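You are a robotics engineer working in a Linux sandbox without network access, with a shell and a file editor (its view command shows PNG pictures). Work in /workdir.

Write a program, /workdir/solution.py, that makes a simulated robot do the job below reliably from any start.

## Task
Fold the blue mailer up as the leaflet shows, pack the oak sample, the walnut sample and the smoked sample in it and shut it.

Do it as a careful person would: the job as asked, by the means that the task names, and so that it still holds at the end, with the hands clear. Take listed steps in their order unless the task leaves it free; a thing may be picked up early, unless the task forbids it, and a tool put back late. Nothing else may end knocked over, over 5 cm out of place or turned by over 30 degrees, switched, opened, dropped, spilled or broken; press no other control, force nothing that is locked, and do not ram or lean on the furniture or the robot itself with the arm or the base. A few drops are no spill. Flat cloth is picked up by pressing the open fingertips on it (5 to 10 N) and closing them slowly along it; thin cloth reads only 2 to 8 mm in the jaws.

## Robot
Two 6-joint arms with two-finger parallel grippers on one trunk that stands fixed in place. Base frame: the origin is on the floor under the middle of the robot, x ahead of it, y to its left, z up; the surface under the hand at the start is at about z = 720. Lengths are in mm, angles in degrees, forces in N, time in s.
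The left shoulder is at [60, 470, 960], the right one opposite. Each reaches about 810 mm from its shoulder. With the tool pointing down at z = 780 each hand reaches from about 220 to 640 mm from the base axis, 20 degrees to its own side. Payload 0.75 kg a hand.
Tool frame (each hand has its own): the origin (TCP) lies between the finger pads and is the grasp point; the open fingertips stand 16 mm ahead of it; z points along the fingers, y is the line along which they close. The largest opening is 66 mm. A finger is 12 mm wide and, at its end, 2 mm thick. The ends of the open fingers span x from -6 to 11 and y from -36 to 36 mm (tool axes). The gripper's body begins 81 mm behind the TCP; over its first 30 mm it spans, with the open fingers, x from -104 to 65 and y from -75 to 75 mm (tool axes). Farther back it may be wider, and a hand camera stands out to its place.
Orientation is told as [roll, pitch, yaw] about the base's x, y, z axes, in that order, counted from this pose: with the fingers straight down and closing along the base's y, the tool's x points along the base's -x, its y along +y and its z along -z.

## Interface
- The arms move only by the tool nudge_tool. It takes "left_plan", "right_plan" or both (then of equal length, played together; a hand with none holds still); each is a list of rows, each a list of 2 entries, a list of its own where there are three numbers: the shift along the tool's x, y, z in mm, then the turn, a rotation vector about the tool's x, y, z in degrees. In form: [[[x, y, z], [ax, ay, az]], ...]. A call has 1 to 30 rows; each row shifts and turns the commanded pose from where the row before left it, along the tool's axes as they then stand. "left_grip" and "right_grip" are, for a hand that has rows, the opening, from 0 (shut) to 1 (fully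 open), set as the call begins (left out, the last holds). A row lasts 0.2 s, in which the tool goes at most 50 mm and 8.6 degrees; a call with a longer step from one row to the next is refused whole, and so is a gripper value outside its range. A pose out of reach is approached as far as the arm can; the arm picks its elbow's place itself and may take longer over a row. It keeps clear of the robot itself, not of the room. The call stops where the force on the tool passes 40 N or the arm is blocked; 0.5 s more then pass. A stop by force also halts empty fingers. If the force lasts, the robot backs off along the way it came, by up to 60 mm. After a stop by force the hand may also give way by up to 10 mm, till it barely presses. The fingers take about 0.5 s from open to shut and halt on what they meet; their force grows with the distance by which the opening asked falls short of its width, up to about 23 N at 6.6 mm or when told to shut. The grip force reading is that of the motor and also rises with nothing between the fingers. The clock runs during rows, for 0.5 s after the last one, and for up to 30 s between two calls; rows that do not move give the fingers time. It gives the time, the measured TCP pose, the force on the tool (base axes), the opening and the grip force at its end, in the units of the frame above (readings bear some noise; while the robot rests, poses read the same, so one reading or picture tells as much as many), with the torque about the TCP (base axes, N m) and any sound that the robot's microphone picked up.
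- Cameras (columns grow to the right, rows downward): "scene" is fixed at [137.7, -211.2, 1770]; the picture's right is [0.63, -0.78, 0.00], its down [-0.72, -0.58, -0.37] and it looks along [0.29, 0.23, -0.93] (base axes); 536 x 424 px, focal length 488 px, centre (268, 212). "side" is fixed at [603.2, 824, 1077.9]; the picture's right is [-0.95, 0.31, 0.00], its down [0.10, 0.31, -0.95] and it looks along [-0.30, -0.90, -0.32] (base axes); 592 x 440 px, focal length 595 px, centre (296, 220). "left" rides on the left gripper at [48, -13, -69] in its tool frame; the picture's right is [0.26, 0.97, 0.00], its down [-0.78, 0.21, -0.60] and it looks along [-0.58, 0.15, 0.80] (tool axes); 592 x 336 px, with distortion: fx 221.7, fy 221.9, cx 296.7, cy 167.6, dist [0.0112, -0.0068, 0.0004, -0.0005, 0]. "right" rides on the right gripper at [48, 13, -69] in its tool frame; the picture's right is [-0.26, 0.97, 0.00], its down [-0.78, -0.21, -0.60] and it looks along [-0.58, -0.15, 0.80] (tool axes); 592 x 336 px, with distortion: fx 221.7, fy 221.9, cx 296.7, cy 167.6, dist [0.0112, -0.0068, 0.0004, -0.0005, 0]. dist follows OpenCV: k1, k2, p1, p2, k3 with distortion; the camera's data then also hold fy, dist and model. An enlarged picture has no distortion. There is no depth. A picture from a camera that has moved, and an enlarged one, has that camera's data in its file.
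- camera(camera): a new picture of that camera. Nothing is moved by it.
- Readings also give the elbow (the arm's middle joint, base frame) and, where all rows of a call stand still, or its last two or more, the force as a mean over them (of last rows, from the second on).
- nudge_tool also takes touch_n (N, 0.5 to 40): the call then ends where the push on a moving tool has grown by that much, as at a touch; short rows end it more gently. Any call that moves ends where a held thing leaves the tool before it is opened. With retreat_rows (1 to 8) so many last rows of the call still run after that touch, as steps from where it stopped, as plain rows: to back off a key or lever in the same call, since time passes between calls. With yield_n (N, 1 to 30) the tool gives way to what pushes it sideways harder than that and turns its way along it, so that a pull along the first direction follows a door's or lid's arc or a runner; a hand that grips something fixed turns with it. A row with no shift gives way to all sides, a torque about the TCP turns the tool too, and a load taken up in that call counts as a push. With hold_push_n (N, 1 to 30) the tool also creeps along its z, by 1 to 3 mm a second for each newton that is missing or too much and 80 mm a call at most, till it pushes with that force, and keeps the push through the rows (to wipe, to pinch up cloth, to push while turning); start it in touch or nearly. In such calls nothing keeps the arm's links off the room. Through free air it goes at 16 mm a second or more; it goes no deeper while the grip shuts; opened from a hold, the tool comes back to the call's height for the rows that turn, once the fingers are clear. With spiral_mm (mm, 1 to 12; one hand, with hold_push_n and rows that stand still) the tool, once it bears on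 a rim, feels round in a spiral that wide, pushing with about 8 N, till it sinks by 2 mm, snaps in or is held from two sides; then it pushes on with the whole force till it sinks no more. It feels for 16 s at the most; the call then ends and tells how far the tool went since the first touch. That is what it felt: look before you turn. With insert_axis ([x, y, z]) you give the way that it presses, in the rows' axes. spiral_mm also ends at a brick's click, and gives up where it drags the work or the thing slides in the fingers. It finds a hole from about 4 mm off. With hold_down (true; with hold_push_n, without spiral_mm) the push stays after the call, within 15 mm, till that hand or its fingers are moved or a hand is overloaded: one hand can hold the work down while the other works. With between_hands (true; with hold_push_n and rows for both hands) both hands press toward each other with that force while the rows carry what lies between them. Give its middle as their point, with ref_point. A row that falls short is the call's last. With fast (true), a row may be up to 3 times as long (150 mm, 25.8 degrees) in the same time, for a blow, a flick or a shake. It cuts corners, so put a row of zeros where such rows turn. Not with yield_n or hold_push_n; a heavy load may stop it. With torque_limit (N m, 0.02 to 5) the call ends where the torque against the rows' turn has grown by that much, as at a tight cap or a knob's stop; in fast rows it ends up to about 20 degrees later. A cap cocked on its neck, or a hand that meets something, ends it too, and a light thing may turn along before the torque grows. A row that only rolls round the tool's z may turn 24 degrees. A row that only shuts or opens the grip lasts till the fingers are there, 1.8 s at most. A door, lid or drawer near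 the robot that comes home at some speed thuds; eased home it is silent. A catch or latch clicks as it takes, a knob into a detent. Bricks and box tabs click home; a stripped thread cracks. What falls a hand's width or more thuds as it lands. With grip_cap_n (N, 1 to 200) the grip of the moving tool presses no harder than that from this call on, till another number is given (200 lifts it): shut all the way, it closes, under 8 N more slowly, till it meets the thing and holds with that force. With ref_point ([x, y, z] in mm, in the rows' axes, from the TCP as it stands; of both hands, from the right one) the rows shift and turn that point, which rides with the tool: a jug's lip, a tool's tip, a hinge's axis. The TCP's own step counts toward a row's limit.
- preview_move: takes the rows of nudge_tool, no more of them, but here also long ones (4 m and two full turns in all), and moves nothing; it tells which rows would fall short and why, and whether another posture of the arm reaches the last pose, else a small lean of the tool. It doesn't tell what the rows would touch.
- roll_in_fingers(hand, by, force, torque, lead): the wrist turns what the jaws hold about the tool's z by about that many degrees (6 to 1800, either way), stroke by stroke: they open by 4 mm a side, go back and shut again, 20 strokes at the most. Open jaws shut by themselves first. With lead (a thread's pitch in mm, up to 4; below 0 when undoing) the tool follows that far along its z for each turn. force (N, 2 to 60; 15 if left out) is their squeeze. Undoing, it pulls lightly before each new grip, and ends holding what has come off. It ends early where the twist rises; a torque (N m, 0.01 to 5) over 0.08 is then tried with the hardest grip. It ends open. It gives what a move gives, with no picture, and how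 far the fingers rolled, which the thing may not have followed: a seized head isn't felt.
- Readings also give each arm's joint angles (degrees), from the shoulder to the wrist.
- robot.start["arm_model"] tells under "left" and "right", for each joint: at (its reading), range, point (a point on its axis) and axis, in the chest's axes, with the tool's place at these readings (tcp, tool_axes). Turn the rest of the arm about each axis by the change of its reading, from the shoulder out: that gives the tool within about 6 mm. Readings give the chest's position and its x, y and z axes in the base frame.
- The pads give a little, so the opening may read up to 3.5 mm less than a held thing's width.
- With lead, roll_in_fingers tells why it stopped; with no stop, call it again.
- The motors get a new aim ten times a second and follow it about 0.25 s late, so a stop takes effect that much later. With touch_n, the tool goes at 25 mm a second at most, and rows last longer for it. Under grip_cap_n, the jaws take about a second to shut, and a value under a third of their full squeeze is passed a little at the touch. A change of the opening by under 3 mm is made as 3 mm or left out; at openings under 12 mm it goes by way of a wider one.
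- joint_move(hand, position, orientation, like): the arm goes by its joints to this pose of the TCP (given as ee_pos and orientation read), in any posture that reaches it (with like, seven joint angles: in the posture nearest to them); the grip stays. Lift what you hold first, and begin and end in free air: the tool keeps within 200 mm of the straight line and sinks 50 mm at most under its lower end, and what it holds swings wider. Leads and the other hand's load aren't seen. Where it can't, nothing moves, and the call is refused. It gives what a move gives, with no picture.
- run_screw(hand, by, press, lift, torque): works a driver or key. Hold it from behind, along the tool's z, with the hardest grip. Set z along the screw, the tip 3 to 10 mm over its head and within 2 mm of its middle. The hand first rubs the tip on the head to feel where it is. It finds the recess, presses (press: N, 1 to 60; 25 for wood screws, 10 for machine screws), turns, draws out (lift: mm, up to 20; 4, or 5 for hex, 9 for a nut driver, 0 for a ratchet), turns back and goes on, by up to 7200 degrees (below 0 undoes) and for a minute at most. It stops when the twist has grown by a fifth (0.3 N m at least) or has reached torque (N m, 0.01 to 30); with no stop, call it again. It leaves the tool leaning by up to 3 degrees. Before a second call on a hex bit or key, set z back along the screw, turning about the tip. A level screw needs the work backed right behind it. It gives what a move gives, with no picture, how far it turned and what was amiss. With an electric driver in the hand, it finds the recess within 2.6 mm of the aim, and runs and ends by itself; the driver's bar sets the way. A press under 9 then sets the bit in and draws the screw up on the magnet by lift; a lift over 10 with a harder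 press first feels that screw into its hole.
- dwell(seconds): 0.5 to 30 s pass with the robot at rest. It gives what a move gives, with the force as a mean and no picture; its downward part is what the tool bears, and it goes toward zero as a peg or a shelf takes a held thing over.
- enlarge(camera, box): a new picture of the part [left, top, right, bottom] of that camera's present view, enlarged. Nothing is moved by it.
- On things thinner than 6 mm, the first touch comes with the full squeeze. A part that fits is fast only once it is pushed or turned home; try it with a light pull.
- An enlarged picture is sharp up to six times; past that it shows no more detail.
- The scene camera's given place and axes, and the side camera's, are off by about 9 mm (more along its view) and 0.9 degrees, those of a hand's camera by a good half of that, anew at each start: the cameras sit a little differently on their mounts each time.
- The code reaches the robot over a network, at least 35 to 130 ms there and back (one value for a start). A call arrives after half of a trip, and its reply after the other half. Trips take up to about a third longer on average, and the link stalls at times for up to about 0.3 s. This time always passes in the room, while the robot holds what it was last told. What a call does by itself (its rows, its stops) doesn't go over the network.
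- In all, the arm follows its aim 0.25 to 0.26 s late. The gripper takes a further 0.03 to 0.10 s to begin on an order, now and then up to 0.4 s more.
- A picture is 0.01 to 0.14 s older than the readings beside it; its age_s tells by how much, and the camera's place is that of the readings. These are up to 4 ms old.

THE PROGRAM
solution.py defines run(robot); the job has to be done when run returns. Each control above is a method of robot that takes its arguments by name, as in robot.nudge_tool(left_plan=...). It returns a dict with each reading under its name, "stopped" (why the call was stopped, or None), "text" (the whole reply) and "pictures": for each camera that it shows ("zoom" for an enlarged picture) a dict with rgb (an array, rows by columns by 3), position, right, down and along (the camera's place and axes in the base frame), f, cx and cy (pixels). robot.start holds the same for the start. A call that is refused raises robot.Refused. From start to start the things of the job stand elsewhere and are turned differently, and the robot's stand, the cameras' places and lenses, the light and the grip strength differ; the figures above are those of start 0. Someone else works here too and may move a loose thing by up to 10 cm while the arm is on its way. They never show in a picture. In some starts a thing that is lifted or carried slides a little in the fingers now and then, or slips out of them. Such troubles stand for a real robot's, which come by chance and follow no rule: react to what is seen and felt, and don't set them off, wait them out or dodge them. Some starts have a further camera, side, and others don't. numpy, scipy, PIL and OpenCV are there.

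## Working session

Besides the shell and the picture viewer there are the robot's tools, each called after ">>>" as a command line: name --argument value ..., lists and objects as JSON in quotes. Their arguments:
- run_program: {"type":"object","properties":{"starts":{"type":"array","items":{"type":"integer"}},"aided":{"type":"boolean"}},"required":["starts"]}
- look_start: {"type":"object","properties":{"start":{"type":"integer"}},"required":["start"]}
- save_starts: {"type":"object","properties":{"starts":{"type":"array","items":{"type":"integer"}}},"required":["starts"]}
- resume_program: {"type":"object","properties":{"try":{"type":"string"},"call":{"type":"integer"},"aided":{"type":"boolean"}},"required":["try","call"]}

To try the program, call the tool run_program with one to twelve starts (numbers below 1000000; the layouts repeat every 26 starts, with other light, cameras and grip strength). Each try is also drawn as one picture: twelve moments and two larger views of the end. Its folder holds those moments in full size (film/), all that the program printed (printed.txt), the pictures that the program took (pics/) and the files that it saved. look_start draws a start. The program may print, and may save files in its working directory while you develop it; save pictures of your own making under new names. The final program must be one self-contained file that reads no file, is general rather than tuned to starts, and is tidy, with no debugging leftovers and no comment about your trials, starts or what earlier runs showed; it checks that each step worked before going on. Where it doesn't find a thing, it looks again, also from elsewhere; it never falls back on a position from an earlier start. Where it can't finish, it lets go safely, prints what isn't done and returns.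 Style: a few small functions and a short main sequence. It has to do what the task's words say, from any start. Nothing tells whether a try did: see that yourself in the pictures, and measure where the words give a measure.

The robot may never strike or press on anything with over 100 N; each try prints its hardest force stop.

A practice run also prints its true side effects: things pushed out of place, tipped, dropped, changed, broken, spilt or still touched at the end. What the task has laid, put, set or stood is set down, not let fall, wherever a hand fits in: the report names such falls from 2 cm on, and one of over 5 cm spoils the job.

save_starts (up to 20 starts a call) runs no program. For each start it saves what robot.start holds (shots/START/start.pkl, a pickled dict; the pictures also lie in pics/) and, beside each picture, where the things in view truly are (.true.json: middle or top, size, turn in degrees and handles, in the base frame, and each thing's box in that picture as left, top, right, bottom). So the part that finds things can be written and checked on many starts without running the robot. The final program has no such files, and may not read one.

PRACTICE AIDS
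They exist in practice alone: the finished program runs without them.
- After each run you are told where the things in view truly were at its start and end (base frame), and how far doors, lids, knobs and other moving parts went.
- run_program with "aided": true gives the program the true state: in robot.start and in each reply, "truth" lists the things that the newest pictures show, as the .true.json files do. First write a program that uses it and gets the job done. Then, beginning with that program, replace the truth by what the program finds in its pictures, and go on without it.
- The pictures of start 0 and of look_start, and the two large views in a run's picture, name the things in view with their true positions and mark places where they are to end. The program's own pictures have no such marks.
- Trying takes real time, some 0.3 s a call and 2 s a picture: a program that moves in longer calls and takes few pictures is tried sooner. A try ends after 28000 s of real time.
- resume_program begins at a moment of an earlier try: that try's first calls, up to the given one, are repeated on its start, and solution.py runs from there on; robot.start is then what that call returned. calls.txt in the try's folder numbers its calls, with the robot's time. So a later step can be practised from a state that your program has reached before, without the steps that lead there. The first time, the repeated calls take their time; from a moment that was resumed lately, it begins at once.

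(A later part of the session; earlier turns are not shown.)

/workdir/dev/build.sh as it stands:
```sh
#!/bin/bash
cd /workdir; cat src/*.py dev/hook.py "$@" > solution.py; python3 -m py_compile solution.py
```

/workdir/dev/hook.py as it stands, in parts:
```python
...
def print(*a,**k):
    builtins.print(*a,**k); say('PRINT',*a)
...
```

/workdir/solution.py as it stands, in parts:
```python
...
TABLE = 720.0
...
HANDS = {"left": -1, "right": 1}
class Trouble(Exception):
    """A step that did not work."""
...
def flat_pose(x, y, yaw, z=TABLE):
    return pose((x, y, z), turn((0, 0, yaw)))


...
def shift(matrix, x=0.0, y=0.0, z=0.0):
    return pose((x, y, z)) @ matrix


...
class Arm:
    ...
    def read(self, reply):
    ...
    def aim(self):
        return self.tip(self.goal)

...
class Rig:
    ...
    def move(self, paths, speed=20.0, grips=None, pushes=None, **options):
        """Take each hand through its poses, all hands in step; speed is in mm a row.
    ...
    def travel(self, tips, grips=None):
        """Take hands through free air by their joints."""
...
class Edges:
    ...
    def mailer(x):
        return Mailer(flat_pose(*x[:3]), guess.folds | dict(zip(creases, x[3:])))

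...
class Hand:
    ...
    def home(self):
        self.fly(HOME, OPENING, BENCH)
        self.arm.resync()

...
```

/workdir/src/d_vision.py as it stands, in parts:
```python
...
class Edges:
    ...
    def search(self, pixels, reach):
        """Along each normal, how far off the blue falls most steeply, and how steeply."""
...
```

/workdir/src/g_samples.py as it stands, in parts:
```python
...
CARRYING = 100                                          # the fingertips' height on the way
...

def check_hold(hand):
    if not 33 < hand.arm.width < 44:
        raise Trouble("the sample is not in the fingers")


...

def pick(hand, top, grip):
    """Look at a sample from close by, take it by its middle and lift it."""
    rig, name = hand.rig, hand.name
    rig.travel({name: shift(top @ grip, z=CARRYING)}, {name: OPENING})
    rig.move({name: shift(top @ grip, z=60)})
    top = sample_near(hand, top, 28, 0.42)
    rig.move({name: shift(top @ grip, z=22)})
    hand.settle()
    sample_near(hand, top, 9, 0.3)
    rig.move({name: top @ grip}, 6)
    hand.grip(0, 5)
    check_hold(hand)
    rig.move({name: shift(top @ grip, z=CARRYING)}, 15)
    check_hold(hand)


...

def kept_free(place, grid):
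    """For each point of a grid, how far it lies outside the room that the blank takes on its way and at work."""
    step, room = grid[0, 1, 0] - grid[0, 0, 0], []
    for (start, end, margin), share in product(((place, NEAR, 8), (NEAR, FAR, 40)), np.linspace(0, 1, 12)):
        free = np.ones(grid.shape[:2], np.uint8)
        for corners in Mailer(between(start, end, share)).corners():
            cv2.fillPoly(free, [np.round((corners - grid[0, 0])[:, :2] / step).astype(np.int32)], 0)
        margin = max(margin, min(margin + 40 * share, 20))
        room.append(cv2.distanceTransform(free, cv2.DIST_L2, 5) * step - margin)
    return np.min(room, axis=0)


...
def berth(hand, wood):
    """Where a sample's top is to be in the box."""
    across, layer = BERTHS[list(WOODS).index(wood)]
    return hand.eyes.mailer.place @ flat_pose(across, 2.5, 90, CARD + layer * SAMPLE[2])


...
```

```bash
cd /workdir && for s in 073_start160 073_start161 070_start122; do echo $s; awk '$2>330 && $2<560' runs/$s/calls.txt | awk '{printf "%s:%.1f%s ", $1,$2-p,substr($4,1,1); p=$2} END{print ""}'; done
```

```text
073_start160
151:330.9n 152:0.1c 153:0.1e 154:7.1n 155:0.8n 156:1.4n 157:0.8n 158:0.8n 159:0.8n 160:0.8n 161:0.8n 162:1.2n 163:1.0n 164:2.2n 165:6.6n 166:3.6n 167:3.1n 168:1.6n 169:6.7n 170:5.5d 171:4.3n 172:2.6n 173:1.0n 174:1.0n 175:1.0n 176:2.3n 177:5.9n 178:2.6n 179:0.1c 180:5.0n 181:0.1c 182:5.0n 183:0.1e 184:2.3c 185:0.1e 186:4.8n 187:1.4n 188:0.8n 189:1.3n 190:4.9n 191:1.8n 192:4.0n 193:0.1c 194:0.1e 195:4.4n 196:1.5n 197:1.0n 198:1.2n 199:3.2n 200:1.8n 201:4.2n 202:0.1c 203:0.1e 204:7.2n 205:0.8n 206:1.2n 207:0.8n 208:0.8n 209:0.8n 210:0.8n 211:0.9n 212:1.4n 213:1.1n 214:1.1n 215:0.1c 216:0.1e 217:7.1n 218:1.4n 219:0.8n 220:1.2n 221:1.1n 222:2.2n 223:3.0n 224:1.8n 225:2.1n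 226:1.6n 227:3.7n 228:5.6d 229:2.0n 230:1.4n 231:1.0n 232:1.0n 233:1.0n 234:2.4n 235:6.6n 236:4.6n 237:0.1c 238:5.0n 239:0.1c 240:5.0n 241:0.1e 242:1.1c 243:0.1e 244:7.2n 245:0.7n 246:1.3n 247:0.8n 248:0.8n 249:0.7n 250:0.8n 251:0.8n 252:1.4n 253:1.0n 254:1.0n 255:0.1c 256:0.1e 257:7.2n 258:1.3n 259:1.0n 260:1.2n 261:1.0n 262:2.1n 263:1.1n 264:1.0n 
073_start161
143:331.4n 144:1.1n 145:0.8n 146:0.8n 147:0.8n 148:1.3n 149:4.6n 150:2.0n 151:4.2n 152:0.1c 153:0.1e 154:4.9n 155:1.7n 156:0.8n 157:0.8n 158:1.4n 159:3.1n 160:1.8n 161:4.0n 162:0.1c 163:0.1e 164:6.8n 165:1.2n 166:0.9n 167:0.9n 168:0.9n 169:0.8n 170:0.8n 171:1.4n 172:1.1n 173:1.0n 174:0.1c 175:0.1e 176:7.3n 177:0.9n 178:1.4n 179:0.8n 180:1.2n 181:1.0n 182:2.5n 183:6.6n 184:3.7n 185:3.2n 186:1.6n 187:6.6n 188:5.6d 189:4.3n 190:2.6n 191:1.0n 192:1.0n 193:1.0n 194:2.5n 195:5.8n 196:2.6n 197:0.1c 198:5.1n 199:0.1c 200:5.0n 201:0.1e 202:2.3c 203:0.1e 204:4.9n 205:1.4n 206:0.8n 207:0.8n 208:1.2n 209:4.7n 210:1.8n 211:4.1n 212:0.1c 213:0.1e 214:7.2n 215:0.8n 216:1.2n 217:1.0n 218:0.8n 219:1.0n 220:0.8n 221:0.8n 222:1.6n 223:1.0n 224:1.1n 225:0.1c 226:0.1e 227:7.2n 228:1.4n 229:1.0n 230:1.0n 231:0.8n 232:0.9n 233:1.0n 234:1.2n 235:1.0n 236:2.2n 237:3.1n 238:1.8n 239:2.0n 240:1.6n 241:3.8n 242:5.6d 243:2.0n 244:1.4n 245:1.1n 246:1.0n 247:1.0n 248:2.4n 249:6.7n 250:4.6n 251:0.2c 252:5.1n 253:0.1c 
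070_start122
150:330.1e 151:6.6n 152:1.2n 153:0.7n 154:0.8n 155:0.9n 156:1.0n 157:1.3n 158:1.0n 159:1.0n 160:0.0c 161:0.1e 162:7.1n 163:1.4n 164:1.4n 165:0.7n 166:0.8n 167:1.1n 168:1.0n 169:2.2n 170:6.6n 171:3.5n 172:3.0n 173:1.6n 174:6.7n 175:5.5d 176:4.2n 177:2.6n 178:0.9n 179:1.0n 180:1.0n 181:2.1n 182:5.8n 183:2.8n 184:0.0c 185:5.0n 186:0.1c 187:4.9n 188:0.1e 189:2.1c 190:0.1e 191:4.6n 192:1.4n 193:0.8n 194:0.8n 195:0.7n 196:0.8n 197:0.9n 198:1.2n 199:4.6n 200:1.8n 201:3.9n 202:0.1c 203:0.0e 204:7.2n 205:0.7n 206:1.2n 207:0.7n 208:0.8n 209:0.8n 210:0.7n 211:0.8n 212:1.3n 213:1.0n 214:1.0n 215:0.0c 216:0.1e 217:7.1n 218:0.8n 219:1.3n 220:0.8n 221:0.8n 222:0.7n 223:0.8n 224:0.7n 225:1.2n 226:0.9n 227:2.2n 228:3.0n 229:1.7n 230:2.0n 231:1.6n 232:3.6n 233:5.6d 234:1.9n 235:1.6n 236:0.9n 237:1.0n 238:1.0n 239:2.3n 240:6.7n 241:4.6n 242:0.0c 243:5.0n 244:0.1c 245:5.0n 246:0.0e 247:1.2c 248:0.1e 249:4.3n 250:1.4n 251:0.7n 252:0.8n 253:0.8n 254:1.2n 255:3.0n 256:1.9n 257:3.9n 258:0.1c 259:0.1e 260:7.1n 261:0.8n 262:1.2n 263:0.7n 264:1.0n 265:0.7n 266:0.8n 267:0.8n 268:1.3n 269:1.0n 270:0.9n 271:0.1c 272:0.0e 
```

```bash
cd /workdir && for s in 057_start47 056_start27 054_start55; do echo "== $s"; grep -E -A6 "right lift_front" runs/$s/log.txt | grep -vE "hold err|hold_down" | cut -c1-170 | head -24; done; ls runs/057_start47 | grep -E "all.txt"; for s in 073_start160:255 073_start161:246 070_start122:255; do echo $s; awk -v a=${s#*:} '$1>a && $1<a+50' runs/${s%:*}/calls.txt | awk '{printf "%s:%.1f%s ", $1,$2-p,substr($4,1,1); p=$2} END{print ""}'; done
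```

```text
== 057_start47
#201 t423 right lift_front 0
   #211 stopped in row 7 (left hand): the force on the tool passed its limit at 40 N (the readings are from after the stop); the commanded pose is now the measured one
PRINT lift front: stopped in row 7 (left hand): the force on the tool passed its limit at 40 N (the readings are from after the stop); the commanded pose is now the measu
#225 t464 look ok E(389,-6,-89.6) back=39 tuck=4 lfe=2 rbe=2 rw=6 | 647/687 0.8s front 172/176
           T(393,-2,-89.0 tilt 0) rlw=5
#227 t464 look ok E(389,-6,-89.6) back=39 tuck=4 rw=6 | 644/686 0.6s
           T(393,-2,-89.0 tilt 0) rlw=5
--
#237 t479 right lift_front 1
#254 snap hold T(393,-3,-89.0 tilt 0) bw=39 fw=104
#264 t533 look ok E(390,-7,-89.4) front=59 back=39 tuck=5 rw=7 | 638/671 0.7s front 166/170
           T(393,-4,-89.0 tilt 0) rlw=5
== #264 t533 real 320 step 4 creasing them
#266 t533 look ok E(390,-7,-89.4) front=59 back=39 tuck=5 rw=7 | 637/672 0.6s
== 056_start27
#167 t362 right lift_front 0
#183 snap hold T(394,-8,-91.0 tilt 0) bw=38 fw=6
#188 t404 look ok E(393,-5,-90.4) front=5 back=37 lid=3 tuck=5 lfe=2 lt=-2 | 453/470 0.7s front 173/179
           T(393,-8,-91.0 tilt 0) bw=38 fw=6
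#188 t404 right lift_front 1
   #196 stopped in row 8 (left hand): the force on the tool passed its limit at 40 N (the readings are from after the stop); the commanded pose is now the measured one
PRINT lift front: stopped in row 8 (left hand): the force on the tool passed its limit at 40 N (the readings are from after the stop); the commanded pose is now the measu
#206 t434 look ok E(391,-4,-90.2) front=7 back=37 lid=3 tuck=4 lt=-3 | 458/474 0.7s front 174/179
           T(392,-7,-91.0 tilt 0) bw=38 fw=7
#206 t434 right lift_front 2
#223 snap hold T(391,-6,-90.0 tilt 0) bw=38 fw=108
#228 t477 look ok E(391,-3,-89.8) front=62 back=37 lid=3 tuck=4 lt=-3 | 441/455 0.7s front 157/162
           T(391,-6,-90.0 tilt 0) bw=38 fw=62
== #233 t490 real 248 step 4 creasing them
#245 t503 look ok E(391,-4,-89.8) front=61 back=38 tuck=5 | 531/561 0.5s
== 054_start55
#147 t331 right lift_front 0
   #155 stopped in row 5 (left hand): the force on the tool passed its limit at 40 N (the readings are from after the stop); the commanded pose is now the measured one
#156 snap catch_edge_1424 T(396,-5,-90.0 tilt 0) bw=39
PRINT lift front: stopped in row 5 (left hand): the force on the tool passed its limit at 40 N (the readings are from after the stop); the commanded pose is now the measu
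#165 t361 look ok E(395,-5,-90.3) front=-2 back=36 lid=5 tuck=5 rbe=2 rw=8 ro=3 rt=-3 ri=-2 | 397/477 1.3s front 134/154
           T(396,-5,-90.0 tilt 0) bw=39
#165 t361 right lift_front 1
#177 snap catch_edge_1424 T(400,-4,-88.0 tilt 0) bw=39 fw=34
#179 snap catch_edge_1425 T(400,-4,-88.0 tilt 0) bw=39 fw=10
#188 t405 look ok E(399,-3,-87.8) front=54 back=36 lid=5 tuck=4 rbe=3 rw=7 ro=3 rt=-3 ri=-2 | 385/486 1.4s front 125/164
           T(400,-4,-88.0 tilt 0) bw=39 fw=54
PRINT The mailer is folded, packed and shut.
all.txt
073_start160:255
256:542.9e 257:7.2n 258:1.3n 259:1.0n 260:1.2n 261:1.0n 262:2.1n 263:1.1n 264:1.0n 265:1.4n 266:1.0n 267:2.2n 268:2.2n 269:4.6n 270:1.0n 271:1.1n 272:1.0n 273:2.4n 274:6.6n 275:0.1c 276:5.0n 277:0.1c 278:5.0n 279:0.1e 280:1.1c 281:0.1e 282:7.2n 283:0.8n 284:1.2n 285:0.8n 286:1.0n 287:0.8n 288:1.0n 289:1.4n 290:1.0n 291:1.0n 292:0.1c 293:0.1e 294:7.1n 295:1.3n 296:0.9n 297:0.8n 298:0.8n 299:0.8n 300:0.8n 301:1.2n 302:1.0n 303:2.1n 304:3.0n 
073_start161:246
247:537.4n 248:2.4n 249:6.7n 250:4.6n 251:0.2c 252:5.1n 253:0.1c 254:5.0n 255:0.1e 256:1.2c 257:0.1e 258:7.2n 259:0.9n 260:1.3n 261:1.4n 262:1.0n 263:1.0n 264:0.1c 265:0.2e 266:7.1n 267:1.4n 268:0.9n 269:0.8n 270:0.8n 271:1.2n 272:1.0n 273:2.3n 274:1.0n 275:1.0n 276:1.4n 277:1.0n 278:2.3n 279:2.2n 280:4.6n 281:1.1n 282:1.0n 283:1.0n 284:2.5n 285:6.6n 286:1.0n 287:0.2c 288:5.0n 289:0.1c 290:5.0n 291:0.2e 292:1.1c 293:0.2e 294:7.1n 295:0.8n 
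070_start122:255
256:538.2n 257:3.9n 258:0.1c 259:0.1e 260:7.1n 261:0.8n 262:1.2n 263:0.7n 264:1.0n 265:0.7n 266:0.8n 267:0.8n 268:1.3n 269:1.0n 270:0.9n 271:0.1c 272:0.0e 273:7.2n 274:1.3n 275:0.8n 276:0.7n 277:1.2n 278:0.9n 279:2.1n 280:0.9n 281:1.0n 282:1.3n 283:1.0n 284:2.2n 285:2.1n 286:4.6n 287:1.0n 288:0.9n 289:1.0n 290:2.4n 291:6.6n 292:0.1c 293:4.9n 294:0.1c 295:5.0n 296:0.0e 297:1.2c 298:0.1e 299:7.2n 300:0.8n 301:1.1n 302:0.8n 303:0.9n 304:0.7n 
```

```bash
cd /workdir && for d in runs/06[38]_start* runs/059_start* runs/057_start*; do echo -n "${d##*/}:$(grep -A8 'right lift_front' $d/log.txt | grep -E '^#.*look ok' | grep -oE ' front=[0-9-]+|ok E' | grep -A1 'ok E' | grep front | tr -d '\n' | sed 's/ front=/ /g')[$(grep -c 'right lift_front' $d/log.txt)] "; done; echo; sed -n 1,40p dev/dry.py | cut -c1-200 | head -50
```

```text
063_start62:[0] 068_start63: 60 60 60[1] 068_start65: 60 60 60[1] 068_start66: 61 60 61[1] 068_start67: 58 58 58[1] 068_start69: 61 61 61[1] 068_start70: 61 61 61[1] 068_start71: 59 59 59[1] 068_start72: 62 62 62[1] 068_start73: 57 57 57[1] 068_start74: 59 59 59[1] 068_start75: 60 60 60[1] 068_start76: 5 5 7 59 59 59[2] 059_start46: 61 61[1] 059_start52: 61 61[1] 059_start53: 60 60[1] 059_start54: 62 61[1] 059_start56: 59 59[1] 059_start57: 60 59[1] 059_start58: 60 59[1] 059_start59: 61 60[1] 059_start60: 61 61[1] 059_start61: 7 6 7 58 58[2] 059_start62: 59 59[1] 059_start64: 57 57[1] 057_start37: 61 61[1] 057_start39: 59 59[1] 057_start41: 8 7 8 59 59[2] 057_start43: 60 60[1] 057_start44: 9 9 9 57 57[2] 057_start45: 59 58[1] 057_start46:[0] 057_start47: 59 59[2] 057_start48: 58 58[1] 057_start49: 59 59[1] 057_start50: 59 59[1] 057_start51: 59 59[1] 
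# dry run of src: ideal arms, no pictures. usage: dry.py layout [first step] [last step]
import sys,os,pickle,traceback,numpy as np
sys.path.insert(0,'/workdir/dev')
import lay; G=lay.__dict__; from lay import *
from scipy.spatial import ConvexHull
K=int(sys.argv[1]); A=int(sys.argv[2]) if len(sys.argv)>2 else 0; B=int(sys.argv[3]) if len(sys.argv)>3 else 99
PART=['f-','f+','rail','body','D405','cam']
def dense(h):
    s=np.linspace(0,1,5)[:,None,None,None]; return np.unique((h[:,None]*s+h*(1-s)).reshape(-1,3).round(1),axis=0)
_H={}
def prep(w):
    w=round(w)
    if w not in _H: _H[w]=[(dense(h),ConvexHull(h).equations) for h in hand_hulls(w)]
    return _H[w]
BE=(dense(BEAM),ConvexHull(BEAM).equations)
def d2(A,TA,B,TB):
    M=inverse(TA)@TB
    return min((carry(M,B[0])@A[1][:,:3].T+A[1][:,3]).max(1).min(),(carry(inverse(M),A[0])@B[1][:,:3].T+B[1][:,3]).max(1).min())
T=truth(K); TOPS={w:flat_pose(*T[w+' sample']['centre'][:2],T[w+' sample']['yaw'],736) for w in WOODS if w+' sample' in T}
CL={n:t for n,t in T.items() if not n.startswith('blue') and 'size' in t and 'centre' in t and not n.endswith('sample')}
def boxh(t): h=carry(flat_pose(*t['centre'][:2],t.get('yaw',0),t['centre'][2]),block(*[(-s/2,s/2) for s in t['size']])); return dense(h),ConvexHull(h).equations
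CL={n:boxh(t) for n,t in CL.items()}
class Fake:
    class Refused(Exception): pass
    start=pickle.load(open('/workdir/shots/%d/start.pkl'%K,'rb'))
    def __getattr__(s,k): return lambda **kw: {'text':'','stopped':None}
_st=Arm.step_to
def st(s,j,p):
    s.__dict__.setdefault('trk',[]).append(j); return _st(s,j,p)
Arm.step_to=st
_P={k:(lambda h:(dense(h),ConvexHull(h).equations))(np.array([(u,v,z) for u,v in PANELS[k][3] for z in(0,3)])) for k in PANELS}
ROWS=[0,0]; SEEN=set()
def send(rig,rows,grips,**o):
    m=eyes.mailer; FR={k:f for k,f in m.frames().items() if f[2,2]<0.99}; N=max(map(len,rows.values())); ROWS[0]+=N; ROWS[1]+=(N+29)//30; rig.heard='click'
    for n,w in grips.items(): rig.arms[n].width=w
    tr={n:a.__dict__.pop('trk',[]) or [a.goal] for n,a in rig.arms.items()}; N=max(map(len,tr.values())); w={}
    def note(k,v,t=''):
        if v<w.get(k,(1e9,))[0]: w[k]=(v,t)
    for i in sorted(set(list(range(0,N,3))+[N-1])):
        T={}
```

```bash
cd /workdir && grep -E "^#(19[6-9]|20[2-9]|21[0-3]) " runs/057_start47/all.txt | cut -c1-190; echo; for s in 068_start76 059_start61 057_start41 057_start44; do echo $s; grep -E "catch_edge|_go2" runs/$s/all.txt | grep -E "push\[0,(9|10),-2\]" | cut -c1-190;  done; ls runs/054_start55/*.jpg runs/056_start27/*.jpg | grep -E "catch|156" 
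```

```text
#196 t419 hold_down:1311 | L* at[8,26,13] err[0.3,-0.0,-1.8] push[0,0,0] F[-5,-7,4] w36.0 | R  at[261,-37,163] err[3.1,-2.1,3.3] push[0,0,0] F[-2,2,-3] w65.5
#197 t421 hold_down:1312 | L* at[9,28,8] err[1.2,1.7,2.1] push[0,0,0] F[-6,-8,8] w35.9 | R  at[261,-37,163] err[3.1,-2.1,3.4] push[0,0,0] F[-2,2,-2] w65.5
#198 t422 hold_down:1313 | L* at[9,28,7] err[1.1,2.0,1.6] push[0,0,-16] F[0,-2,24] w35.8 | R  at[261,-37,163] err[3.2,-2.1,3.4] push[0,0,0] F[-2,2,0] w65.5
#199 t423 hold_down:1314 | L* at[9,28,7] err[1.3,2.0,1.4] push[0,-4,-16] F[1,5,24] w35.8 | R  at[261,-37,163] err[3.2,-2.0,3.5] push[0,0,0] F[-1,3,-3] w65.5
#202 t430 catch_edge:1411 | L  at[8,27,7] err[1.3,1.8,1.4] push[0,-4,-16] F[1,4,24] w35.8 | R* at[19,-88,78] err[2.4,-0.6,-0.3] push[0,0,0] F[8,-2,2] w65.5
#203 t432 catch_edge:1412 | L  at[8,27,7] err[1.3,1.8,1.4] push[0,-4,-16] F[0,3,24] w35.8 | R* at[18,-89,17] err[1.2,-1.0,2.1] push[0,0,0] F[6,-4,4] w65.5
#204 t432 catch_edge:1413 | L  at[8,27,7] err[1.3,1.8,1.4] push[0,-4,-16] F[0,4,24] w35.8 | R* at[15,-88,16] err[-1.1,0.2,1.2] push[0,0,0] F[6,-4,4] w65.5
#205 t433 catch_edge:1413 | L  at[8,27,7] err[1.3,1.7,1.4] push[0,-4,-16] F[1,4,25] w35.8 | R* at[16,-87,15] err[-0.6,0.9,-0.6] push[0,0,0] F[-1,2,3] w65.5
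#206 t434 catch_edge:1413 | L  at[8,27,7] err[1.3,1.7,1.4] push[0,-4,-16] F[1,4,24] w35.8 | R* at[19,-87,17] err[2.4,0.4,1.9] push[0,0,0] F[-6,4,-7] w65.5
#207 t434 catch_edge:1413 | L  at[8,27,7] err[1.2,1.7,1.4] push[0,-4,-16] F[0,4,24] w35.8 | R* at[18,-86,17] err[1.5,1.4,1.8] push[0,0,0] F[7,-3,3] w65.5
#208 t435 catch_edge:1413 | L  at[8,27,7] err[1.2,1.7,1.4] push[0,-4,-16] F[0,4,24] w35.8 | R* at[17,-87,15] err[0.4,0.7,-0.2] push[0,0,0] F[7,-3,4] w65.5
#209 t436 catch_edge:1414 | L  at[8,27,7] err[1.2,1.7,1.4] push[0,-4,-16] F[0,5,24] w35.8 | R* at[17,-87,9] err[-0.0,0.2,0.7] push[0,0,0] F[5,-3,6] w65.5
#210 t437 catch_edge:1415 | L  at[8,27,7] err[1.1,1.7,1.3] push[0,-4,-16] F[-2,1,25] w35.8 | R* at[16,-88,9] err[-0.5,0.0,0.4] push[0,0,-4] F[6,-2,11] w65.4
#211 t439 catch_edge:1417 | L  at[9,27,7] err[1.3,1.6,1.7] push[0,-4,-16] F[-1,-1,3] w35.8 | R* at[19,-79,8] err[2.4,1.7,-0.1] push[0,9,-2] F[0,1,3] w65.8
#212 t440 attempt:1024 | L* at[5,24,7] err[-2.0,-1.3,1.6] push[0,-4,-16] F[7,9,15] w35.8 | R  at[18,-81,9] err[-0.9,-2.0,0.3] push[0,0,0] F[1,-2,0] w65.8
#213 t441 withdraw:994 | L  at[5,24,7] err[-2.0,-1.5,1.6] push[0,-4,-16] F[5,8,15] w35.8 | R* at[18,-81,9] err[-0.6,-1.9,0.2] push[0,0,0] F[2,-1,1] w65.8

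068_start76
#237 t490 _go2:1991 | L  at[10,25,7] err[2.9,-0.8,1.6] push[0,-4,-16] F[1,5,23] w34.6 | R* at[15,-81,9] err[-1.2,-0.8,0.1] push[0,9,-2] F[8,-17,6] w66.0
#277 t569 _go2:1991 | L  at[9,26,7] err[1.9,0.7,1.7] push[0,-4,-16] F[2,5,24] w34.6 | R* at[17,-79,9] err[0.9,1.6,0.3] push[0,10,-2] F[7,-16,6] w66.0
059_start61
#194 t416 catch_edge:1435 | L  at[9,27,8] err[2.3,2.1,2.2] push[0,-4,-16] F[2,7,24] w35.1 | R* at[17,-81,10] err[0.6,-0.5,0.4] push[0,9,-2] F[9,-17,7] w66.0
#230 t493 catch_edge:1435 | L  at[9,25,8] err[1.5,-0.3,2.2] push[0,-4,-16] F[-4,2,26] w35.6 | R* at[16,-79,9] err[-0.7,1.7,0.1] push[0,10,-2] F[5,-15,7] w66.0
057_start41
#173 t383 catch_edge:1417 | L  at[8,26,7] err[1.3,0.4,2.0] push[0,-4,-16] F[4,8,24] w35.9 | R* at[17,-79,9] err[0.5,1.4,0.2] push[0,9,-2] F[5,-15,8] w66.0
#213 t456 catch_edge:1417 | L  at[6,26,8] err[-0.5,0.9,2.1] push[0,-4,-16] F[3,5,25] w35.6 | R* at[18,-77,9] err[1.7,3.6,0.3] push[0,10,-2] F[7,-14,9] w66.0
057_start44
#219 t468 catch_edge:1417 | L  at[6,26,9] err[0.6,0.3,3.6] push[0,-4,-16] F[-4,2,28] w35.5 | R* at[17,-79,9] err[0.8,1.3,-0.0] push[0,9,-2] F[8,-14,7] w66.0
#256 t538 catch_edge:1417 | L  at[9,28,9] err[2.1,2.1,3.7] push[0,-4,-16] F[-2,3,27] w35.0 | R* at[19,-77,9] err[2.9,3.8,0.0] push[0,10,-2] F[8,-15,4] w66.0
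runs/054_start55/v009_156_catch_edge_1424.jpg
runs/054_start55/v011_177_catch_edge_1424.jpg
runs/054_start55/v012_179_catch_edge_1425.jpg
```

```bash
cd /workdir && python3 - <<'E'
import glob,re
for d in ['072_start144','072_start150','073_start157','073_start166','070_start127']:
    L=[l.split() for l in open('runs/%s/calls.txt'%d)]; t=[float(l[1]) for l in L]; k=''.join(l[3][0] for l in L)
    print(d)
    for m in re.finditer(r'(?=(ce n{2,3}c n{1,7}c|ccc n{1,2} n{2,3}c n{1,7}c))'.replace(' ',''),k):
        e=m.end(1)
        if re.search('ccc',k[max(0,m.start()-6):m.start()+3]): print('  ',e,int(t[e]),' '.join('%.1f%s'%(t[i]-t[i-1],'' if k[i]=='n' else k[i]) for i in range(e,e+12)))
E
```

```text
072_start144
   80 193 1.4 1.8 2.0 6.6 4.7 0.8 2.0 0.8 0.8 0.7 0.8 0.8
   519 1203 1.4 1.8 2.5 0.8 0.8 0.9 1.6 1.0 2.0 4.1 6.7 1.1
   548 1249 1.5 1.9 2.0 3.4 2.9 1.9 0.8 0.8 0.7 0.8 0.8 1.8
   580 1305 1.4 1.8 2.0 6.1 3.2 2.0 0.8 0.7 0.8 0.8 0.8 1.7
   617 1368 1.4 1.8 2.5 0.9 0.8 1.0 2.0 1.1 2.0 5.9 6.7 1.1
   647 1419 1.5 1.8 2.0 6.2 2.9 1.6 0.9 0.8 0.7 0.8 0.8 1.7
072_start150
   73 181 1.4 1.8 2.0 4.2 0.8 2.0 0.8 0.7 1.8 2.5 2.4 6.6
   102 243 1.4 1.8 2.0 6.6 6.6 1.2 0.8 2.0 0.8 0.7 0.8 0.8
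   582 1323 1.5 1.8 1.9 6.0 2.8 2.2 0.8 1.1 0.7 0.9 0.8 1.8
   615 1381 1.5 1.8 2.0 2.7 3.2 2.0 0.9 0.9 0.8 0.8 1.8 2.2
   650 1442 0.8 1.0 1.4 1.0 2.0 6.6 3.5 6.7 1.2 0.0c 0.1c 0.1c
   677 1496 1.5 1.8 2.1 6.6 6.6 2.8 3.0 1.6 0.9 0.8 0.8 0.8
073_start157
   578 1309 1.4 1.8 2.2 1.0 0.8 1.0 1.6 0.9 2.0 6.6 3.2 6.6
   607 1365 1.5 1.8 2.0 6.6 2.8 3.0 2.0 0.8 0.8 0.8 1.8 1.6
   640 1428 1.5 1.8 1.9 6.7 3.8 3.1 2.0 0.8 0.8 0.7 1.0 0.8
   678 1496 1.5 1.7 2.0 6.6 3.4 3.0 1.6 0.7 0.9 0.8 0.8 0.8
073_start166
   80 199 1.5 1.8 2.1 6.6 6.2 0.8 2.0 0.9 0.9 1.8 1.4 2.4
   563 1313 1.5 1.8 2.1 6.6 1.4 2.8 2.0 0.8 1.9 1.6 2.2 1.2
   596 1378 1.5 1.8 2.2 1.1 0.8 1.0 1.6 1.0 2.0 6.7 4.4 6.6
   627 1439 1.5 1.8 2.0 6.7 6.6 2.0 3.2 2.0 0.9 0.8 0.8 0.9
   659 1505 1.5 1.8 2.0 2.8 3.1 1.6 0.8 0.8 1.0 0.8 0.8 1.9
070_start127
   76 183 1.5 1.7 2.5 0.7 0.8 0.9 1.6 1.0 1.9 6.6 1.3 0.1c
   103 231 1.4 1.8 2.0 1.2 0.7 1.0 1.5 1.0 1.9 6.6 1.6 0.0c
   132 282 1.5 1.7 2.0 1.1 0.8 0.9 1.6 0.9 2.0 6.6 2.0 0.1c
   161 334 1.5 1.7 2.0 6.5 1.7 0.8 1.9 0.8 0.7 0.8 1.7 1.6
   190 387 1.4 1.7 2.0 4.8 0.7 2.0 0.7 1.8 1.5 2.4 5.0 0.0c
   221 447 1.4 1.7 2.0 6.6 5.9 0.8 1.9 0.8 0.7 0.8 1.7 1.6
   718 1535 1.4 1.7 2.0 2.7 2.8 2.0 0.7 0.8 0.7 0.8 0.7 1.8
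   753 1592 1.5 1.7 2.5 6.2 3.2 1.9 0.8 0.7 0.8 0.7 0.8 1.7
   788 1651 1.5 1.7 2.0 3.1 3.0 1.6 0.7 0.8 0.7 0.8 0.7 1.8
```

```bash
cd /workdir && python3 - <<'E'
p='src/g_samples.py'; s=open(p).read()
def sub(a,b):
    global s
    assert s.count(a)==1,a
    s=s.replace(a,b)
sub('''def check_hold(hand):
    if not 33 < hand.arm.width < 44:
''','''def holds_sample(hand):
    return 33 < hand.arm.width < 44


def check_hold(hand):
    if not holds_sample(hand):
''')
sub('''def kept_free(place, grid):''','''def move_sample(hand, top, grip, by_way_of, goal):
    """Carry a sample to its goal. If that goes wrong with it still in the fingers, lower it till it rests."""
    try:
        pick(hand, top, grip)
        hand.rig.travel({hand.name: by_way_of @ grip})
        check_hold(hand)
        set_down(hand, goal @ grip)
    except Trouble:
        if holds_sample(hand):
            here = hand.arm.aim()
            with suppress(Trouble):
                hand.rig.move({hand.name: shift(here, z=TABLE + 3 - here[2, 3])}, 5, touch_n=15)
        raise


def kept_free(place, grid):''')
sub('''    pick(hand, top, grip)
    hand.rig.travel({hand.name: shift(spot @ grip, z=CARRYING)})
    set_down(hand, spot @ grip)
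    hand.home()
''','''    move_sample(hand, top, grip, shift(spot, z=CARRYING), spot)
    hand.home()
''')
sub('''    pick(hand, top, grip)
    hand.rig.travel({hand.name: hand.eyes.mailer.place @ flat_pose(290 * HANDS[hand.name], -10, 90, CARRYING + 12)
                     @ grip})
    check_hold(hand)
    set_down(hand, berth(hand, wood) @ grip)
''','''    beside = hand.eyes.mailer.place @ flat_pose(290 * HANDS[hand.name], -10, 90, CARRYING + 12)
    move_sample(hand, top, grip, beside, berth(hand, wood))
''')
open(p,'w').write(s)
E
cat > dev/x.py <<'E'
UPTO=2
_sd=set_down; _k=[0]
def set_down(hand,tip):
    _k[0]+=1
    if _k[0]==1: raise Trouble("injected fault")
    _sd(hand,tip)
E
dev/build.sh dev/x.py
```

```text
(no output)
```

>>> run_program --starts '[63,65,71]' --aided true

```text
start 63: the program ran to its end; ended at 224 s after 99 calls; force stops 0; side effects: none; picture: runs/074_start63/film.png
truly, at the start (base frame, mm): blue mailer middle [345.0, -39.0, 721.0], turned -56.0 degrees; oak sample middle [357.0, 248.0, 728.0], turned -143.0 degrees; blue mailer inside top [348.0, -37.0, 723.0], turned -56.0 degrees; walnut sample middle [561.0, 247.0, 728.0], turned 57.0 degrees; smoked sample middle [527.0, -267.0, 728.0], turned -99.0 degrees; blue mailer right outer wall middle [411.0, -138.0, 721.0], turned to -0.0 degrees (shut 90.0, open 0.0); blue mailer right wall top middle [429.0, -166.0, 721.0], turned to -0.0 degrees (shut 90.0, open 0.0); blue mailer right front ear middle [337.0, -173.0, 721.0], turned to -0.0 degrees (shut 90.0, open 0.0); blue mailer right inner wall middle [448.0, -194.0, 721.0], turned to -0.0 degrees (shut 90.0, open 0.0); blue mailer left back ear middle [352.0, 95.0, 721.0], turned to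 0.0 degrees (shut 90.0, open 0.0); blue mailer right back ear middle [471.0, -84.0, 721.0], turned to 0.0 degrees (shut 90.0, open 0.0); blue mailer left wall top middle [260.0, 88.0, 721.0], turned to -0.0 degrees (shut 90.0, open 0.0); blue mailer left inner wall middle [242.0, 116.0, 721.0], turned to -0.0 degrees (shut 90.0, open 0.0); blue mailer left outer wall middle [279.0, 60.0, 721.0], turned to -0.0 degrees (shut 90.0, open 0.0); blue mailer left lid wing middle [425.0, 134.0, 721.0], turned to 0.0 degrees (shut 90.0, open 0.0); blue mailer front wall middle [277.0, -84.0, 721.0], turned to 0.0 degrees (shut 90.0, open 0.0)
truly, at the end (base frame, mm): blue mailer middle [345.0, -39.0, 721.0], turned -56.0 degrees; oak sample middle [468.0, 280.0, 728.0], turned 180.0 degrees; blue mailer inside top [348.0, -37.0, 723.0], turned -56.0 degrees; walnut sample middle [561.0, 247.0, 728.0], turned 57.0 degrees; smoked sample middle [527.0, -267.0, 728.0], turned -99.0 degrees; blue mailer right front ear middle [337.0, -173.0, 721.0], turned to -0.0 degrees (shut 90.0, open 0.0); blue mailer right inner wall middle [448.0, -194.0, 721.0], turned to -0.0 degrees (shut 90.0, open 0.0); blue mailer right wall top middle [429.0, -166.0, 721.0], turned to -0.0 degrees (shut 90.0, open 0.0); blue mailer right outer wall middle [411.0, -138.0, 721.0], turned to -0.0 degrees (shut 90.0, open 0.0); blue mailer left lid wing middle [425.0, 134.0, 721.0], turned to 0.0 degrees (shut 90.0, open 0.0); steel collar middle [373.0, 420.0, 725.0], turned 180.0 degrees; blue mailer left back ear middle [352.0, 95.0, 721.0], turned to 0.0 degrees (shut 90.0, open 0.0); brass wing nut middle [298.0, 418.0, 730.0], turned -20.0 degrees; blue mailer left inner wall middle [242.0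, 116.0, 721.0], turned to -0.0 degrees (shut 90.0, open 0.0); blue mailer left wall top middle [260.0, 88.0, 721.0], turned to -0.0 degrees (shut 90.0, open 0.0); blue mailer front wall middle [277.0, -84.0, 721.0], turned to 0.0 degrees (shut 90.0, open 0.0)
truly, parts that move: blue mailer right outer wall turns from 90 (shut) to 0 (open) degrees: -0 at the start, -0 to -0 on the way, -0 at the end; blue mailer right wall top turns from 90 (shut) to 0 (open) degrees: -0 at the start, -0 to -0 on the way, -0 at the end; blue mailer right front ear turns from 90 (shut) to 0 (open) degrees: -0 at the start, -0 to -0 on the way, -0 at the end; blue mailer right inner wall turns from 90 (shut) to 0 (open) degrees: -0 at the start, -0 to -0 on the way, -0 at the end; blue mailer left back ear turns from 90 (shut) to 0 (open) degrees: 0 at the start, 0 to 0 on the way, 0 at the end; blue mailer right back ear turns from 90 (shut) to 0 (open) degrees: 0 at the start, 0 to 0 on the way, 0 at the end; blue mailer left wall top turns from 90 (shut) to 0 (open) degrees: -0 at the start, -0 to -0 on the way, -0 at the end; blue mailer left inner wall turns from 90 (shut) to 0 (open) degrees: -0 at the start, -0 to -0 on the way, -0 at the end
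set aside: injected fault
The mailer is folded, packed and shut.

start 65: the program ran to its end; ended at 247 s after 105 calls; force stops 0; side effects: none; picture: runs/074_start65/film.png
truly, at the start (base frame, mm): blue mailer middle [327.0, 71.0, 721.0], turned -111.0 degrees; oak sample middle [397.0, 394.0, 728.0], turned 160.0 degrees; blue mailer inside top [331.0, 70.0, 723.0], turned -111.0 degrees; walnut sample middle [563.0, 301.0, 728.0], turned 3.0 degrees; smoked sample middle [548.0, -167.0, 728.0], turned 78.0 degrees; blue mailer left inner wall middle [393.0, 245.0, 721.0], turned to -0.0 degrees (shut 90.0, open 0.0); blue mailer left wall top middle [381.0, 214.0, 721.0], turned to -0.0 degrees (shut 90.0, open 0.0); blue mailer left outer wall middle [369.0, 183.0, 721.0], turned to -0.0 degrees (shut 90.0, open 0.0); blue mailer left front ear middle [290.0, 200.0, 721.0], turned to -0.0 degrees (shut 90.0, open 0.0); steel collar middle [423.0, 520.0, 725.0], turned 180.0 degrees; brass wing nut middle [348.0, 518.0, 730.0], turned -20.0 degrees; blue mailer left back ear middle [441.0, 143.0, 721.0], turned to 0.0 degrees (shut 90.0, open 0.0); six-sided core middle [508.0, 585.0, 798.0], turned -90.0 degrees; blue mailer right outer wall middle [285.0, -40.0, 721.0], turned to -0.0 degrees (shut 90.0, open 0.0); blue mailer right wall top middle [273.0, -72.0, 721.0], turned to -0.0 degrees (shut 90.0, open 0.0); blue mailer right front ear middle [214.0, -1.0, 721.0], turned to -0.0 degrees (shut 90.0, open 0.0)
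truly, at the end (base frame, mm): blue mailer middle [327.0, 71.0, 721.0], turned -111.0 degrees; oak sample middle [397.0, 394.0, 728.0], turned 160.0 degrees; blue mailer inside top [331.0, 70.0, 723.0], turned -111.0 degrees; walnut sample middle [563.0, 301.0, 728.0], turned 3.0 degrees; smoked sample middle [550.0, -279.0, 728.0], turned -1.0 degrees; blue mailer left inner wall middle [393.0, 245.0, 721.0], turned to -0.0 degrees (shut 90.0, open 0.0); blue mailer left wall top middle [381.0, 214.0, 721.0], turned to -0.0 degrees (shut 90.0, open 0.0); blue mailer left outer wall middle [369.0, 183.0, 721.0], turned to -0.0 degrees (shut 90.0, open 0.0); blue mailer left front ear middle [290.0, 200.0, 721.0], turned to -0.0 degrees (shut 90.0, open 0.0); blue mailer left back ear middle [441.0, 143.0, 721.0], turned to 0.0 degrees (shut 90.0, open 0.0); blue mailer front wall middle [251.0, 100.0, 721.0], turned to 0.0 degrees (shut 90.0, open 0.0); blue mailer right inner wall middle [261.0, -102.0, 721.0], turned to -0.0 degrees (shut 90.0, open 0.0); blue mailer left lid wing middle [514.0, 107.0, 721.0], turned to 0.0 degrees (shut 90.0, open 0.0); blue mailer back wall middle [404.0, 42.0, 721.0], turned to -0.0 degrees (shut 90.0, open 0.0); blue mailer right lid wing middle [444.0, -79.0, 721.0], turned to 0.0 degrees (shut 90.0, open 0.0); blue mailer right back ear middle [364.0, -58.0, 721.0], turned to 0.0 degrees (shut 90.0, open 0.0)
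truly, parts that move: blue mailer left inner wall turns from 90 (shut) to 0 (open) degrees: -0 at the start, -0 to -0 on the way, -0 at the end; blue mailer left wall top turns from 90 (shut) to 0 (open) degrees: -0 at the start, -0 to -0 on the way, -0 at the end; blue mailer left outer wall turns from 90 (shut) to 0 (open) degrees: -0 at the start, -0 to -0 on the way, -0 at the end; blue mailer left front ear turns from 90 (shut) to 0 (open) degrees: -0 at the start, -0 to -0 on the way, -0 at the end; blue mailer left back ear turns from 90 (shut) to 0 (open) degrees: 0 at the start, 0 to 0 on the way, 0 at the end; blue mailer right outer wall turns from 90 (shut) to 0 (open) degrees: -0 at the start, -0 to -0 on the way, -0 at the end; blue mailer right wall top turns from 90 (shut) to 0 (open) degrees: -0 at the start, -0 to -0 on the way, -0 at the end; blue mailer right front ear turns from 90 (shut) to 0 (open) degrees: -0 at the start, -0 to -0 on the way, -0 at the end
set aside: injected fault
The mailer is folded, packed and shut.

start 71: the program ran to its end; ended at 286 s after 124 calls; force stops 0; side effects: none; picture: runs/074_start71/film.png
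truly, at the start (base frame, mm): blue mailer middle [353.0, -101.0, 721.0], turned -71.0 degrees; oak sample middle [386.0, 350.0, 728.0], turned -41.0 degrees; blue mailer inside top [356.0, -100.0, 723.0], turned -71.0 degrees; walnut sample middle [463.0, 143.0, 728.0], turned 143.0 degrees; smoked sample middle [610.0, -227.0, 728.0], turned -12.0 degrees; blue mailer left inner wall middle [293.0, 75.0, 721.0], turned to -0.0 degrees (shut 90.0, open 0.0); blue mailer left back ear middle [395.0, 26.0, 721.0], turned to 0.0 degrees (shut 90.0, open 0.0); blue mailer front wall middle [275.0, -127.0, 721.0], turned to 0.0 degrees (shut 90.0, open 0.0); blue mailer left wall top middle [304.0, 44.0, 721.0], turned to -0.0 degrees (shut 90.0, open 0.0); blue mailer left lid wing middle [475.0, 45.0, 721.0], turned to 0.0 degrees (shut 90.0, open 0.0); blue mailer right front ear middle [311.0, -229.0, 721.0], turned to -0.0 degrees (shut 90.0, open 0.0); blue mailer right outer wall middle [391.0, -214.0, 721.0], turned to -0.0 degrees (shut 90.0, open 0.0); blue mailer left outer wall middle [315.0, 12.0, 721.0], turned to -0.0 degrees (shut 90.0, open 0.0); blue mailer back wall middle [431.0, -75.0, 721.0], turned to -0.0 degrees (shut 90.0, open 0.0); blue mailer left front ear middle [242.0, -25.0, 721.0], turned to -0.0 degrees (shut 90.0, open 0.0); blue mailer right wall top middle [401.0, -246.0, 721.0], turned to -0.0 degrees (shut 90.0, open 0.0)
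truly, at the end (base frame, mm): blue mailer middle [353.0, -101.0, 721.0], turned -71.0 degrees; oak sample middle [386.0, 350.0, 728.0], turned -41.0 degrees; blue mailer inside top [356.0, -100.0, 723.0], turned -71.0 degrees; walnut sample middle [539.0, 308.0, 728.0], turned -179.0 degrees; smoked sample middle [610.0, -227.0, 728.0], turned -12.0 degrees; blue mailer right wall top middle [401.0, -246.0, 721.0], turned to -0.0 degrees (shut 90.0, open 0.0); blue mailer right front ear middle [311.0, -229.0, 721.0], turned to -0.0 degrees (shut 90.0, open 0.0); blue mailer right inner wall middle [412.0, -277.0, 721.0], turned to -0.0 degrees (shut 90.0, open 0.0); blue mailer right outer wall middle [391.0, -214.0, 721.0], turned to -0.0 degrees (shut 90.0, open 0.0); blue mailer right back ear middle [463.0, -178.0, 721.0], turned to 0.0 degrees (shut 90.0, open 0.0); blue mailer front wall middle [275.0, -127.0, 721.0], turned to 0.0 degrees (shut 90.0, open 0.0); blue mailer left inner wall middle [293.0, 75.0, 721.0], turned to -0.0 degrees (shut 90.0, open 0.0); blue mailer back wall middle [431.0, -75.0, 721.0], turned to -0.0 degrees (shut 90.0, open 0.0); steel collar middle [373.0, 470.0, 725.0], turned 180.0 degrees; brass wing nut middle [298.0, 468.0, 730.0], turned -20.0 degrees; blue mailer left wall top middle [304.0, 44.0, 721.0], turned to -0.0 degrees (shut 90.0, open 0.0)
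truly, parts that move: blue mailer left inner wall turns from 90 (shut) to 0 (open) degrees: -0 at the start, -0 to -0 on the way, -0 at the end; blue mailer left back ear turns from 90 (shut) to 0 (open) degrees: 0 at the start, 0 to 0 on the way, 0 at the end; blue mailer front wall turns from 90 (shut) to 0 (open) degrees: 0 at the start, 0 to 0 on the way, 0 at the end; blue mailer left wall top turns from 90 (shut) to 0 (open) degrees: -0 at the start, -0 to -0 on the way, -0 at the end; blue mailer left lid wing turns from 90 (shut) to 0 (open) degrees: 0 at the start, 0 to 0 on the way, 0 at the end; blue mailer right front ear turns from 90 (shut) to 0 (open) degrees: -0 at the start, -0 to -0 on the way, -0 at the end; blue mailer right outer wall turns from 90 (shut) to 0 (open) degrees: -0 at the start, -0 to -0 on the way, -0 at the end; blue mailer left outer wall turns from 90 (shut) to 0 (open) degrees: -0 at the start, -0 to -0 on the way, -0 at the end
set aside: the sample is not where it should be
set aside: injected fault
The mailer is folded, packed and shut.
```

```bash
cd /workdir && cat src/*.py > solution.py; for d in runs/074_start*; do echo "== $d"; grep -vE "sight|tips|^ +T\(|look ok" $d/log.txt | cut -c1-165 | tail -n +2; grep -E "move_sample|withdraw" $d/all.txt | sed -E 's/ push\[[^]]*\]//g' | cut -c1-170; done
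```

```text
== runs/074_start63
== #62 t150 real 61 step 1 making room
#70 samples 1.0s oak(358,248,-142) walnut(562,250,60) smoked(532,-265,-98) T oak(357,248,-143) walnut(561,247,57) smoked(527,-267,-99)
#72 t170 left set_aside
#75 measure [ 359.   246.   736.  -142.5] guess [357.5 247.5 736.   37.5] T[357.0, 248.0, 728.0, -143.0]
#79 measure [ 358.   246.   736.  -142.5] guess [359.  246.  736.   37.5] T[357.0, 248.0, 728.0, -143.0]
PRINT set aside: injected fault
#97 samples 1.0s oak(470,282,180) walnut(562,250,60) smoked(532,-265,-98) T oak(468,280,180) walnut(561,247,57) smoked(527,-267,-99)
PRINT The mailer is folded, packed and shut.
== end #99 t224 real 94
#83 t188 move_sample:1233 | L* at[-197,276,102] err[-0.5,-2.5,-2.3] F[-7,-4,2] w39.1 | R  at[191,-119,160] err[-1.2,0.9,-0.4] F[-1,-2,1] w66.1
#84 t194 move_sample:1240 | L* at[-195,278,4] err[1.2,-0.1,1.5] F[-7,-3,8] w39.1 | R  at[191,-119,160] err[-1.1,1.1,-0.3] F[0,-2,1] w66.1
#86 t195 withdraw:1005 | L* at[-195,279,5] err[1.6,0.1,1.6] F[-5,-3,7] w39.1 | R  at[191,-119,160] err[-1.1,1.1,-0.3] F[-1,-1,1] w66.1
#87 t198 withdraw:1006 | L* at[-195,278,4] err[1.2,-0.5,1.3] F[-2,-2,0] w50.9 | R  at[191,-119,160] err[-1.1,1.1,-0.4] F[0,-2,1] w66.1
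== runs/074_start65
== #63 t156 real 63 step 1 making room
#71 samples 1.1s smoked(548,-162,75) oak(390,400,158) walnut(558,308,0) T oak(397,394,160) walnut(563,301,3) smoked(548,-167,78)
#73 t176 right set_aside
#77 measure [ 547.5 -159.   736.    78. ] guess [ 547.5 -162.5  736.    75. ] T[548.0, -167.0, 728.0, 78.0]
#84 measure [ 547. -159.  736.   78.] guess [ 547.5 -159.   736.    78. ] T[548.0, -167.0, 728.0, 78.0]
PRINT set aside: injected fault
#103 samples 1.0s smoked(555,-275,0) oak(390,400,158) walnut(560,308,0) T oak(397,394,160) walnut(563,301,3) smoked(550,-279,-1)
PRINT The mailer is folded, packed and shut.
== end #105 t247 real 103
#88 t206 move_sample:1233 | L  at[-180,-27,158] err[-1.3,3.6,-1.7] F[0,-2,0] w66.1 | R* at[209,312,94] err[-39.7,-18.5,-10.8] F[-10,9,-2] w38.9
#89 t212 move_sample:1233 | L  at[-180,-27,158] err[-1.4,3.6,-1.8] F[1,-1,1] w66.1 | R* at[249,326,101] err[-0.1,-3.9,-3.3] F[-9,7,-3] w38.9
#90 t217 move_sample:1240 | L  at[-180,-27,158] err[-1.5,3.7,-1.9] F[2,-1,-1] w66.1 | R* at[248,330,4] err[-0.9,-0.7,1.0] F[7,-8,8] w38.9
#92 t219 withdraw:1005 | L  at[-180,-27,158] err[-1.6,4.0,-1.9] F[1,-1,0] w66.1 | R* at[248,330,4] err[-1.1,-0.4,1.0] F[6,-6,7] w38.9
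#93 t220 withdraw:1006 | L  at[-180,-27,158] err[-1.7,4.0,-1.9] F[1,-1,1] w66.1 | R* at[246,329,5] err[-3.3,-1.3,1.5] F[6,-7,6] w51.0
== runs/074_start71
== #63 t152 real 62 step 1 making room
#71 samples 1.0s oak(388,348,-38) walnut(465,145,142) smoked(615,-222,-8) T oak(386,350,-41) walnut(463,143,143) smoked(610,-227,-12)
#73 t173 left set_aside
#77 measure None guess [465.  145.  736.  -37.5]
PRINT set aside: the sample is not where it should be
#91 samples 1.0s oak(388,350,-38) walnut(515,222,142) smoked(615,-222,-8) T oak(386,350,-41) walnut(514,220,143) smoked(610,-227,-12)
#93 t214 left set_aside
#97 measure [516.5 220.  736.  142.5] guess [515.  222.5 736.  -37.5] T[514.0, 220.0, 728.0, 143.0]
#103 measure [515.5 220.  736.  142.5] guess [516.5 220.  736.  -37.5] T[514.0, 220.0, 728.0, 143.0]
PRINT set aside: injected fault
#122 samples 1.0s oak(388,348,-38) walnut(540,310,180) smoked(615,-222,-8) T oak(386,350,-41) walnut(539,308,-179) smoked(610,-227,-12)
PRINT The mailer is folded, packed and shut.
== end #124 t286 real 121
#79 t185 withdraw:1005 | L* at[-197,182,63] err[0.6,-0.3,-1.7] F[1,1,3] w66.0 | R  at[157,-50,160] err[0.4,3.0,0.3] F[0,-3,1] w66.0
#80 t186 withdraw:1006 | L* at[-197,182,63] err[0.4,-0.5,-2.0] F[0,0,3] w66.0 | R  at[157,-50,160] err[0.4,3.1,0.3] F[0,-2,0] w66.0
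#107 t244 move_sample:1233 | L* at[-299,280,99] err[29.7,-25.3,-5.5] F[8,7,-4] w39.0 | R  at[156,-50,160] err[-0.2,3.3,0.1] F[-1,-1,1] w66.0
#108 t249 move_sample:1233 | L* at[-327,302,101] err[1.6,-3.2,-3.9] F[7,7,-4] w39.0 | R  at[156,-50,160] err[-0.2,3.4,-0.0] F[-1,-1,1] w66.0
#109 t254 move_sample:1240 | L* at[-326,307,3] err[2.3,1.7,0.1] F[-5,-6,10] w39.0 | R  at[156,-50,160] err[-0.1,3.5,-0.0] F[-1,-2,0] w66.0
#111 t256 withdraw:1005 | L* at[-326,307,3] err[2.7,2.1,0.2] F[-5,-6,8] w39.0 | R  at[156,-50,160] err[-0.1,3.5,-0.1] F[0,-1,0] w66.0
#112 t258 withdraw:1006 | L* at[-326,307,3] err[2.8,2.2,0.3] F[-1,-1,1] w51.0 | R  at[156,-50,160] err[-0.0,3.5,-0.1] F[-1,-1,1] w66.0
```

```bash
cd /workdir && cat src/*.py > solution.py && python3 -m py_compile solution.py && cp solution.py dev/solution_v3.py && awk 'length>120' solution.py | wc -l; grep -n -i -E "truth|open\(|pickle|debug|trial|injected" solution.py; python3 -m pyflakes solution.py 2>&1 | head -5; diff dev/solution_v2.py solution.py | grep -c '^[<>]'
```

```text
0
python3.13: No module named pyflakes
32
```

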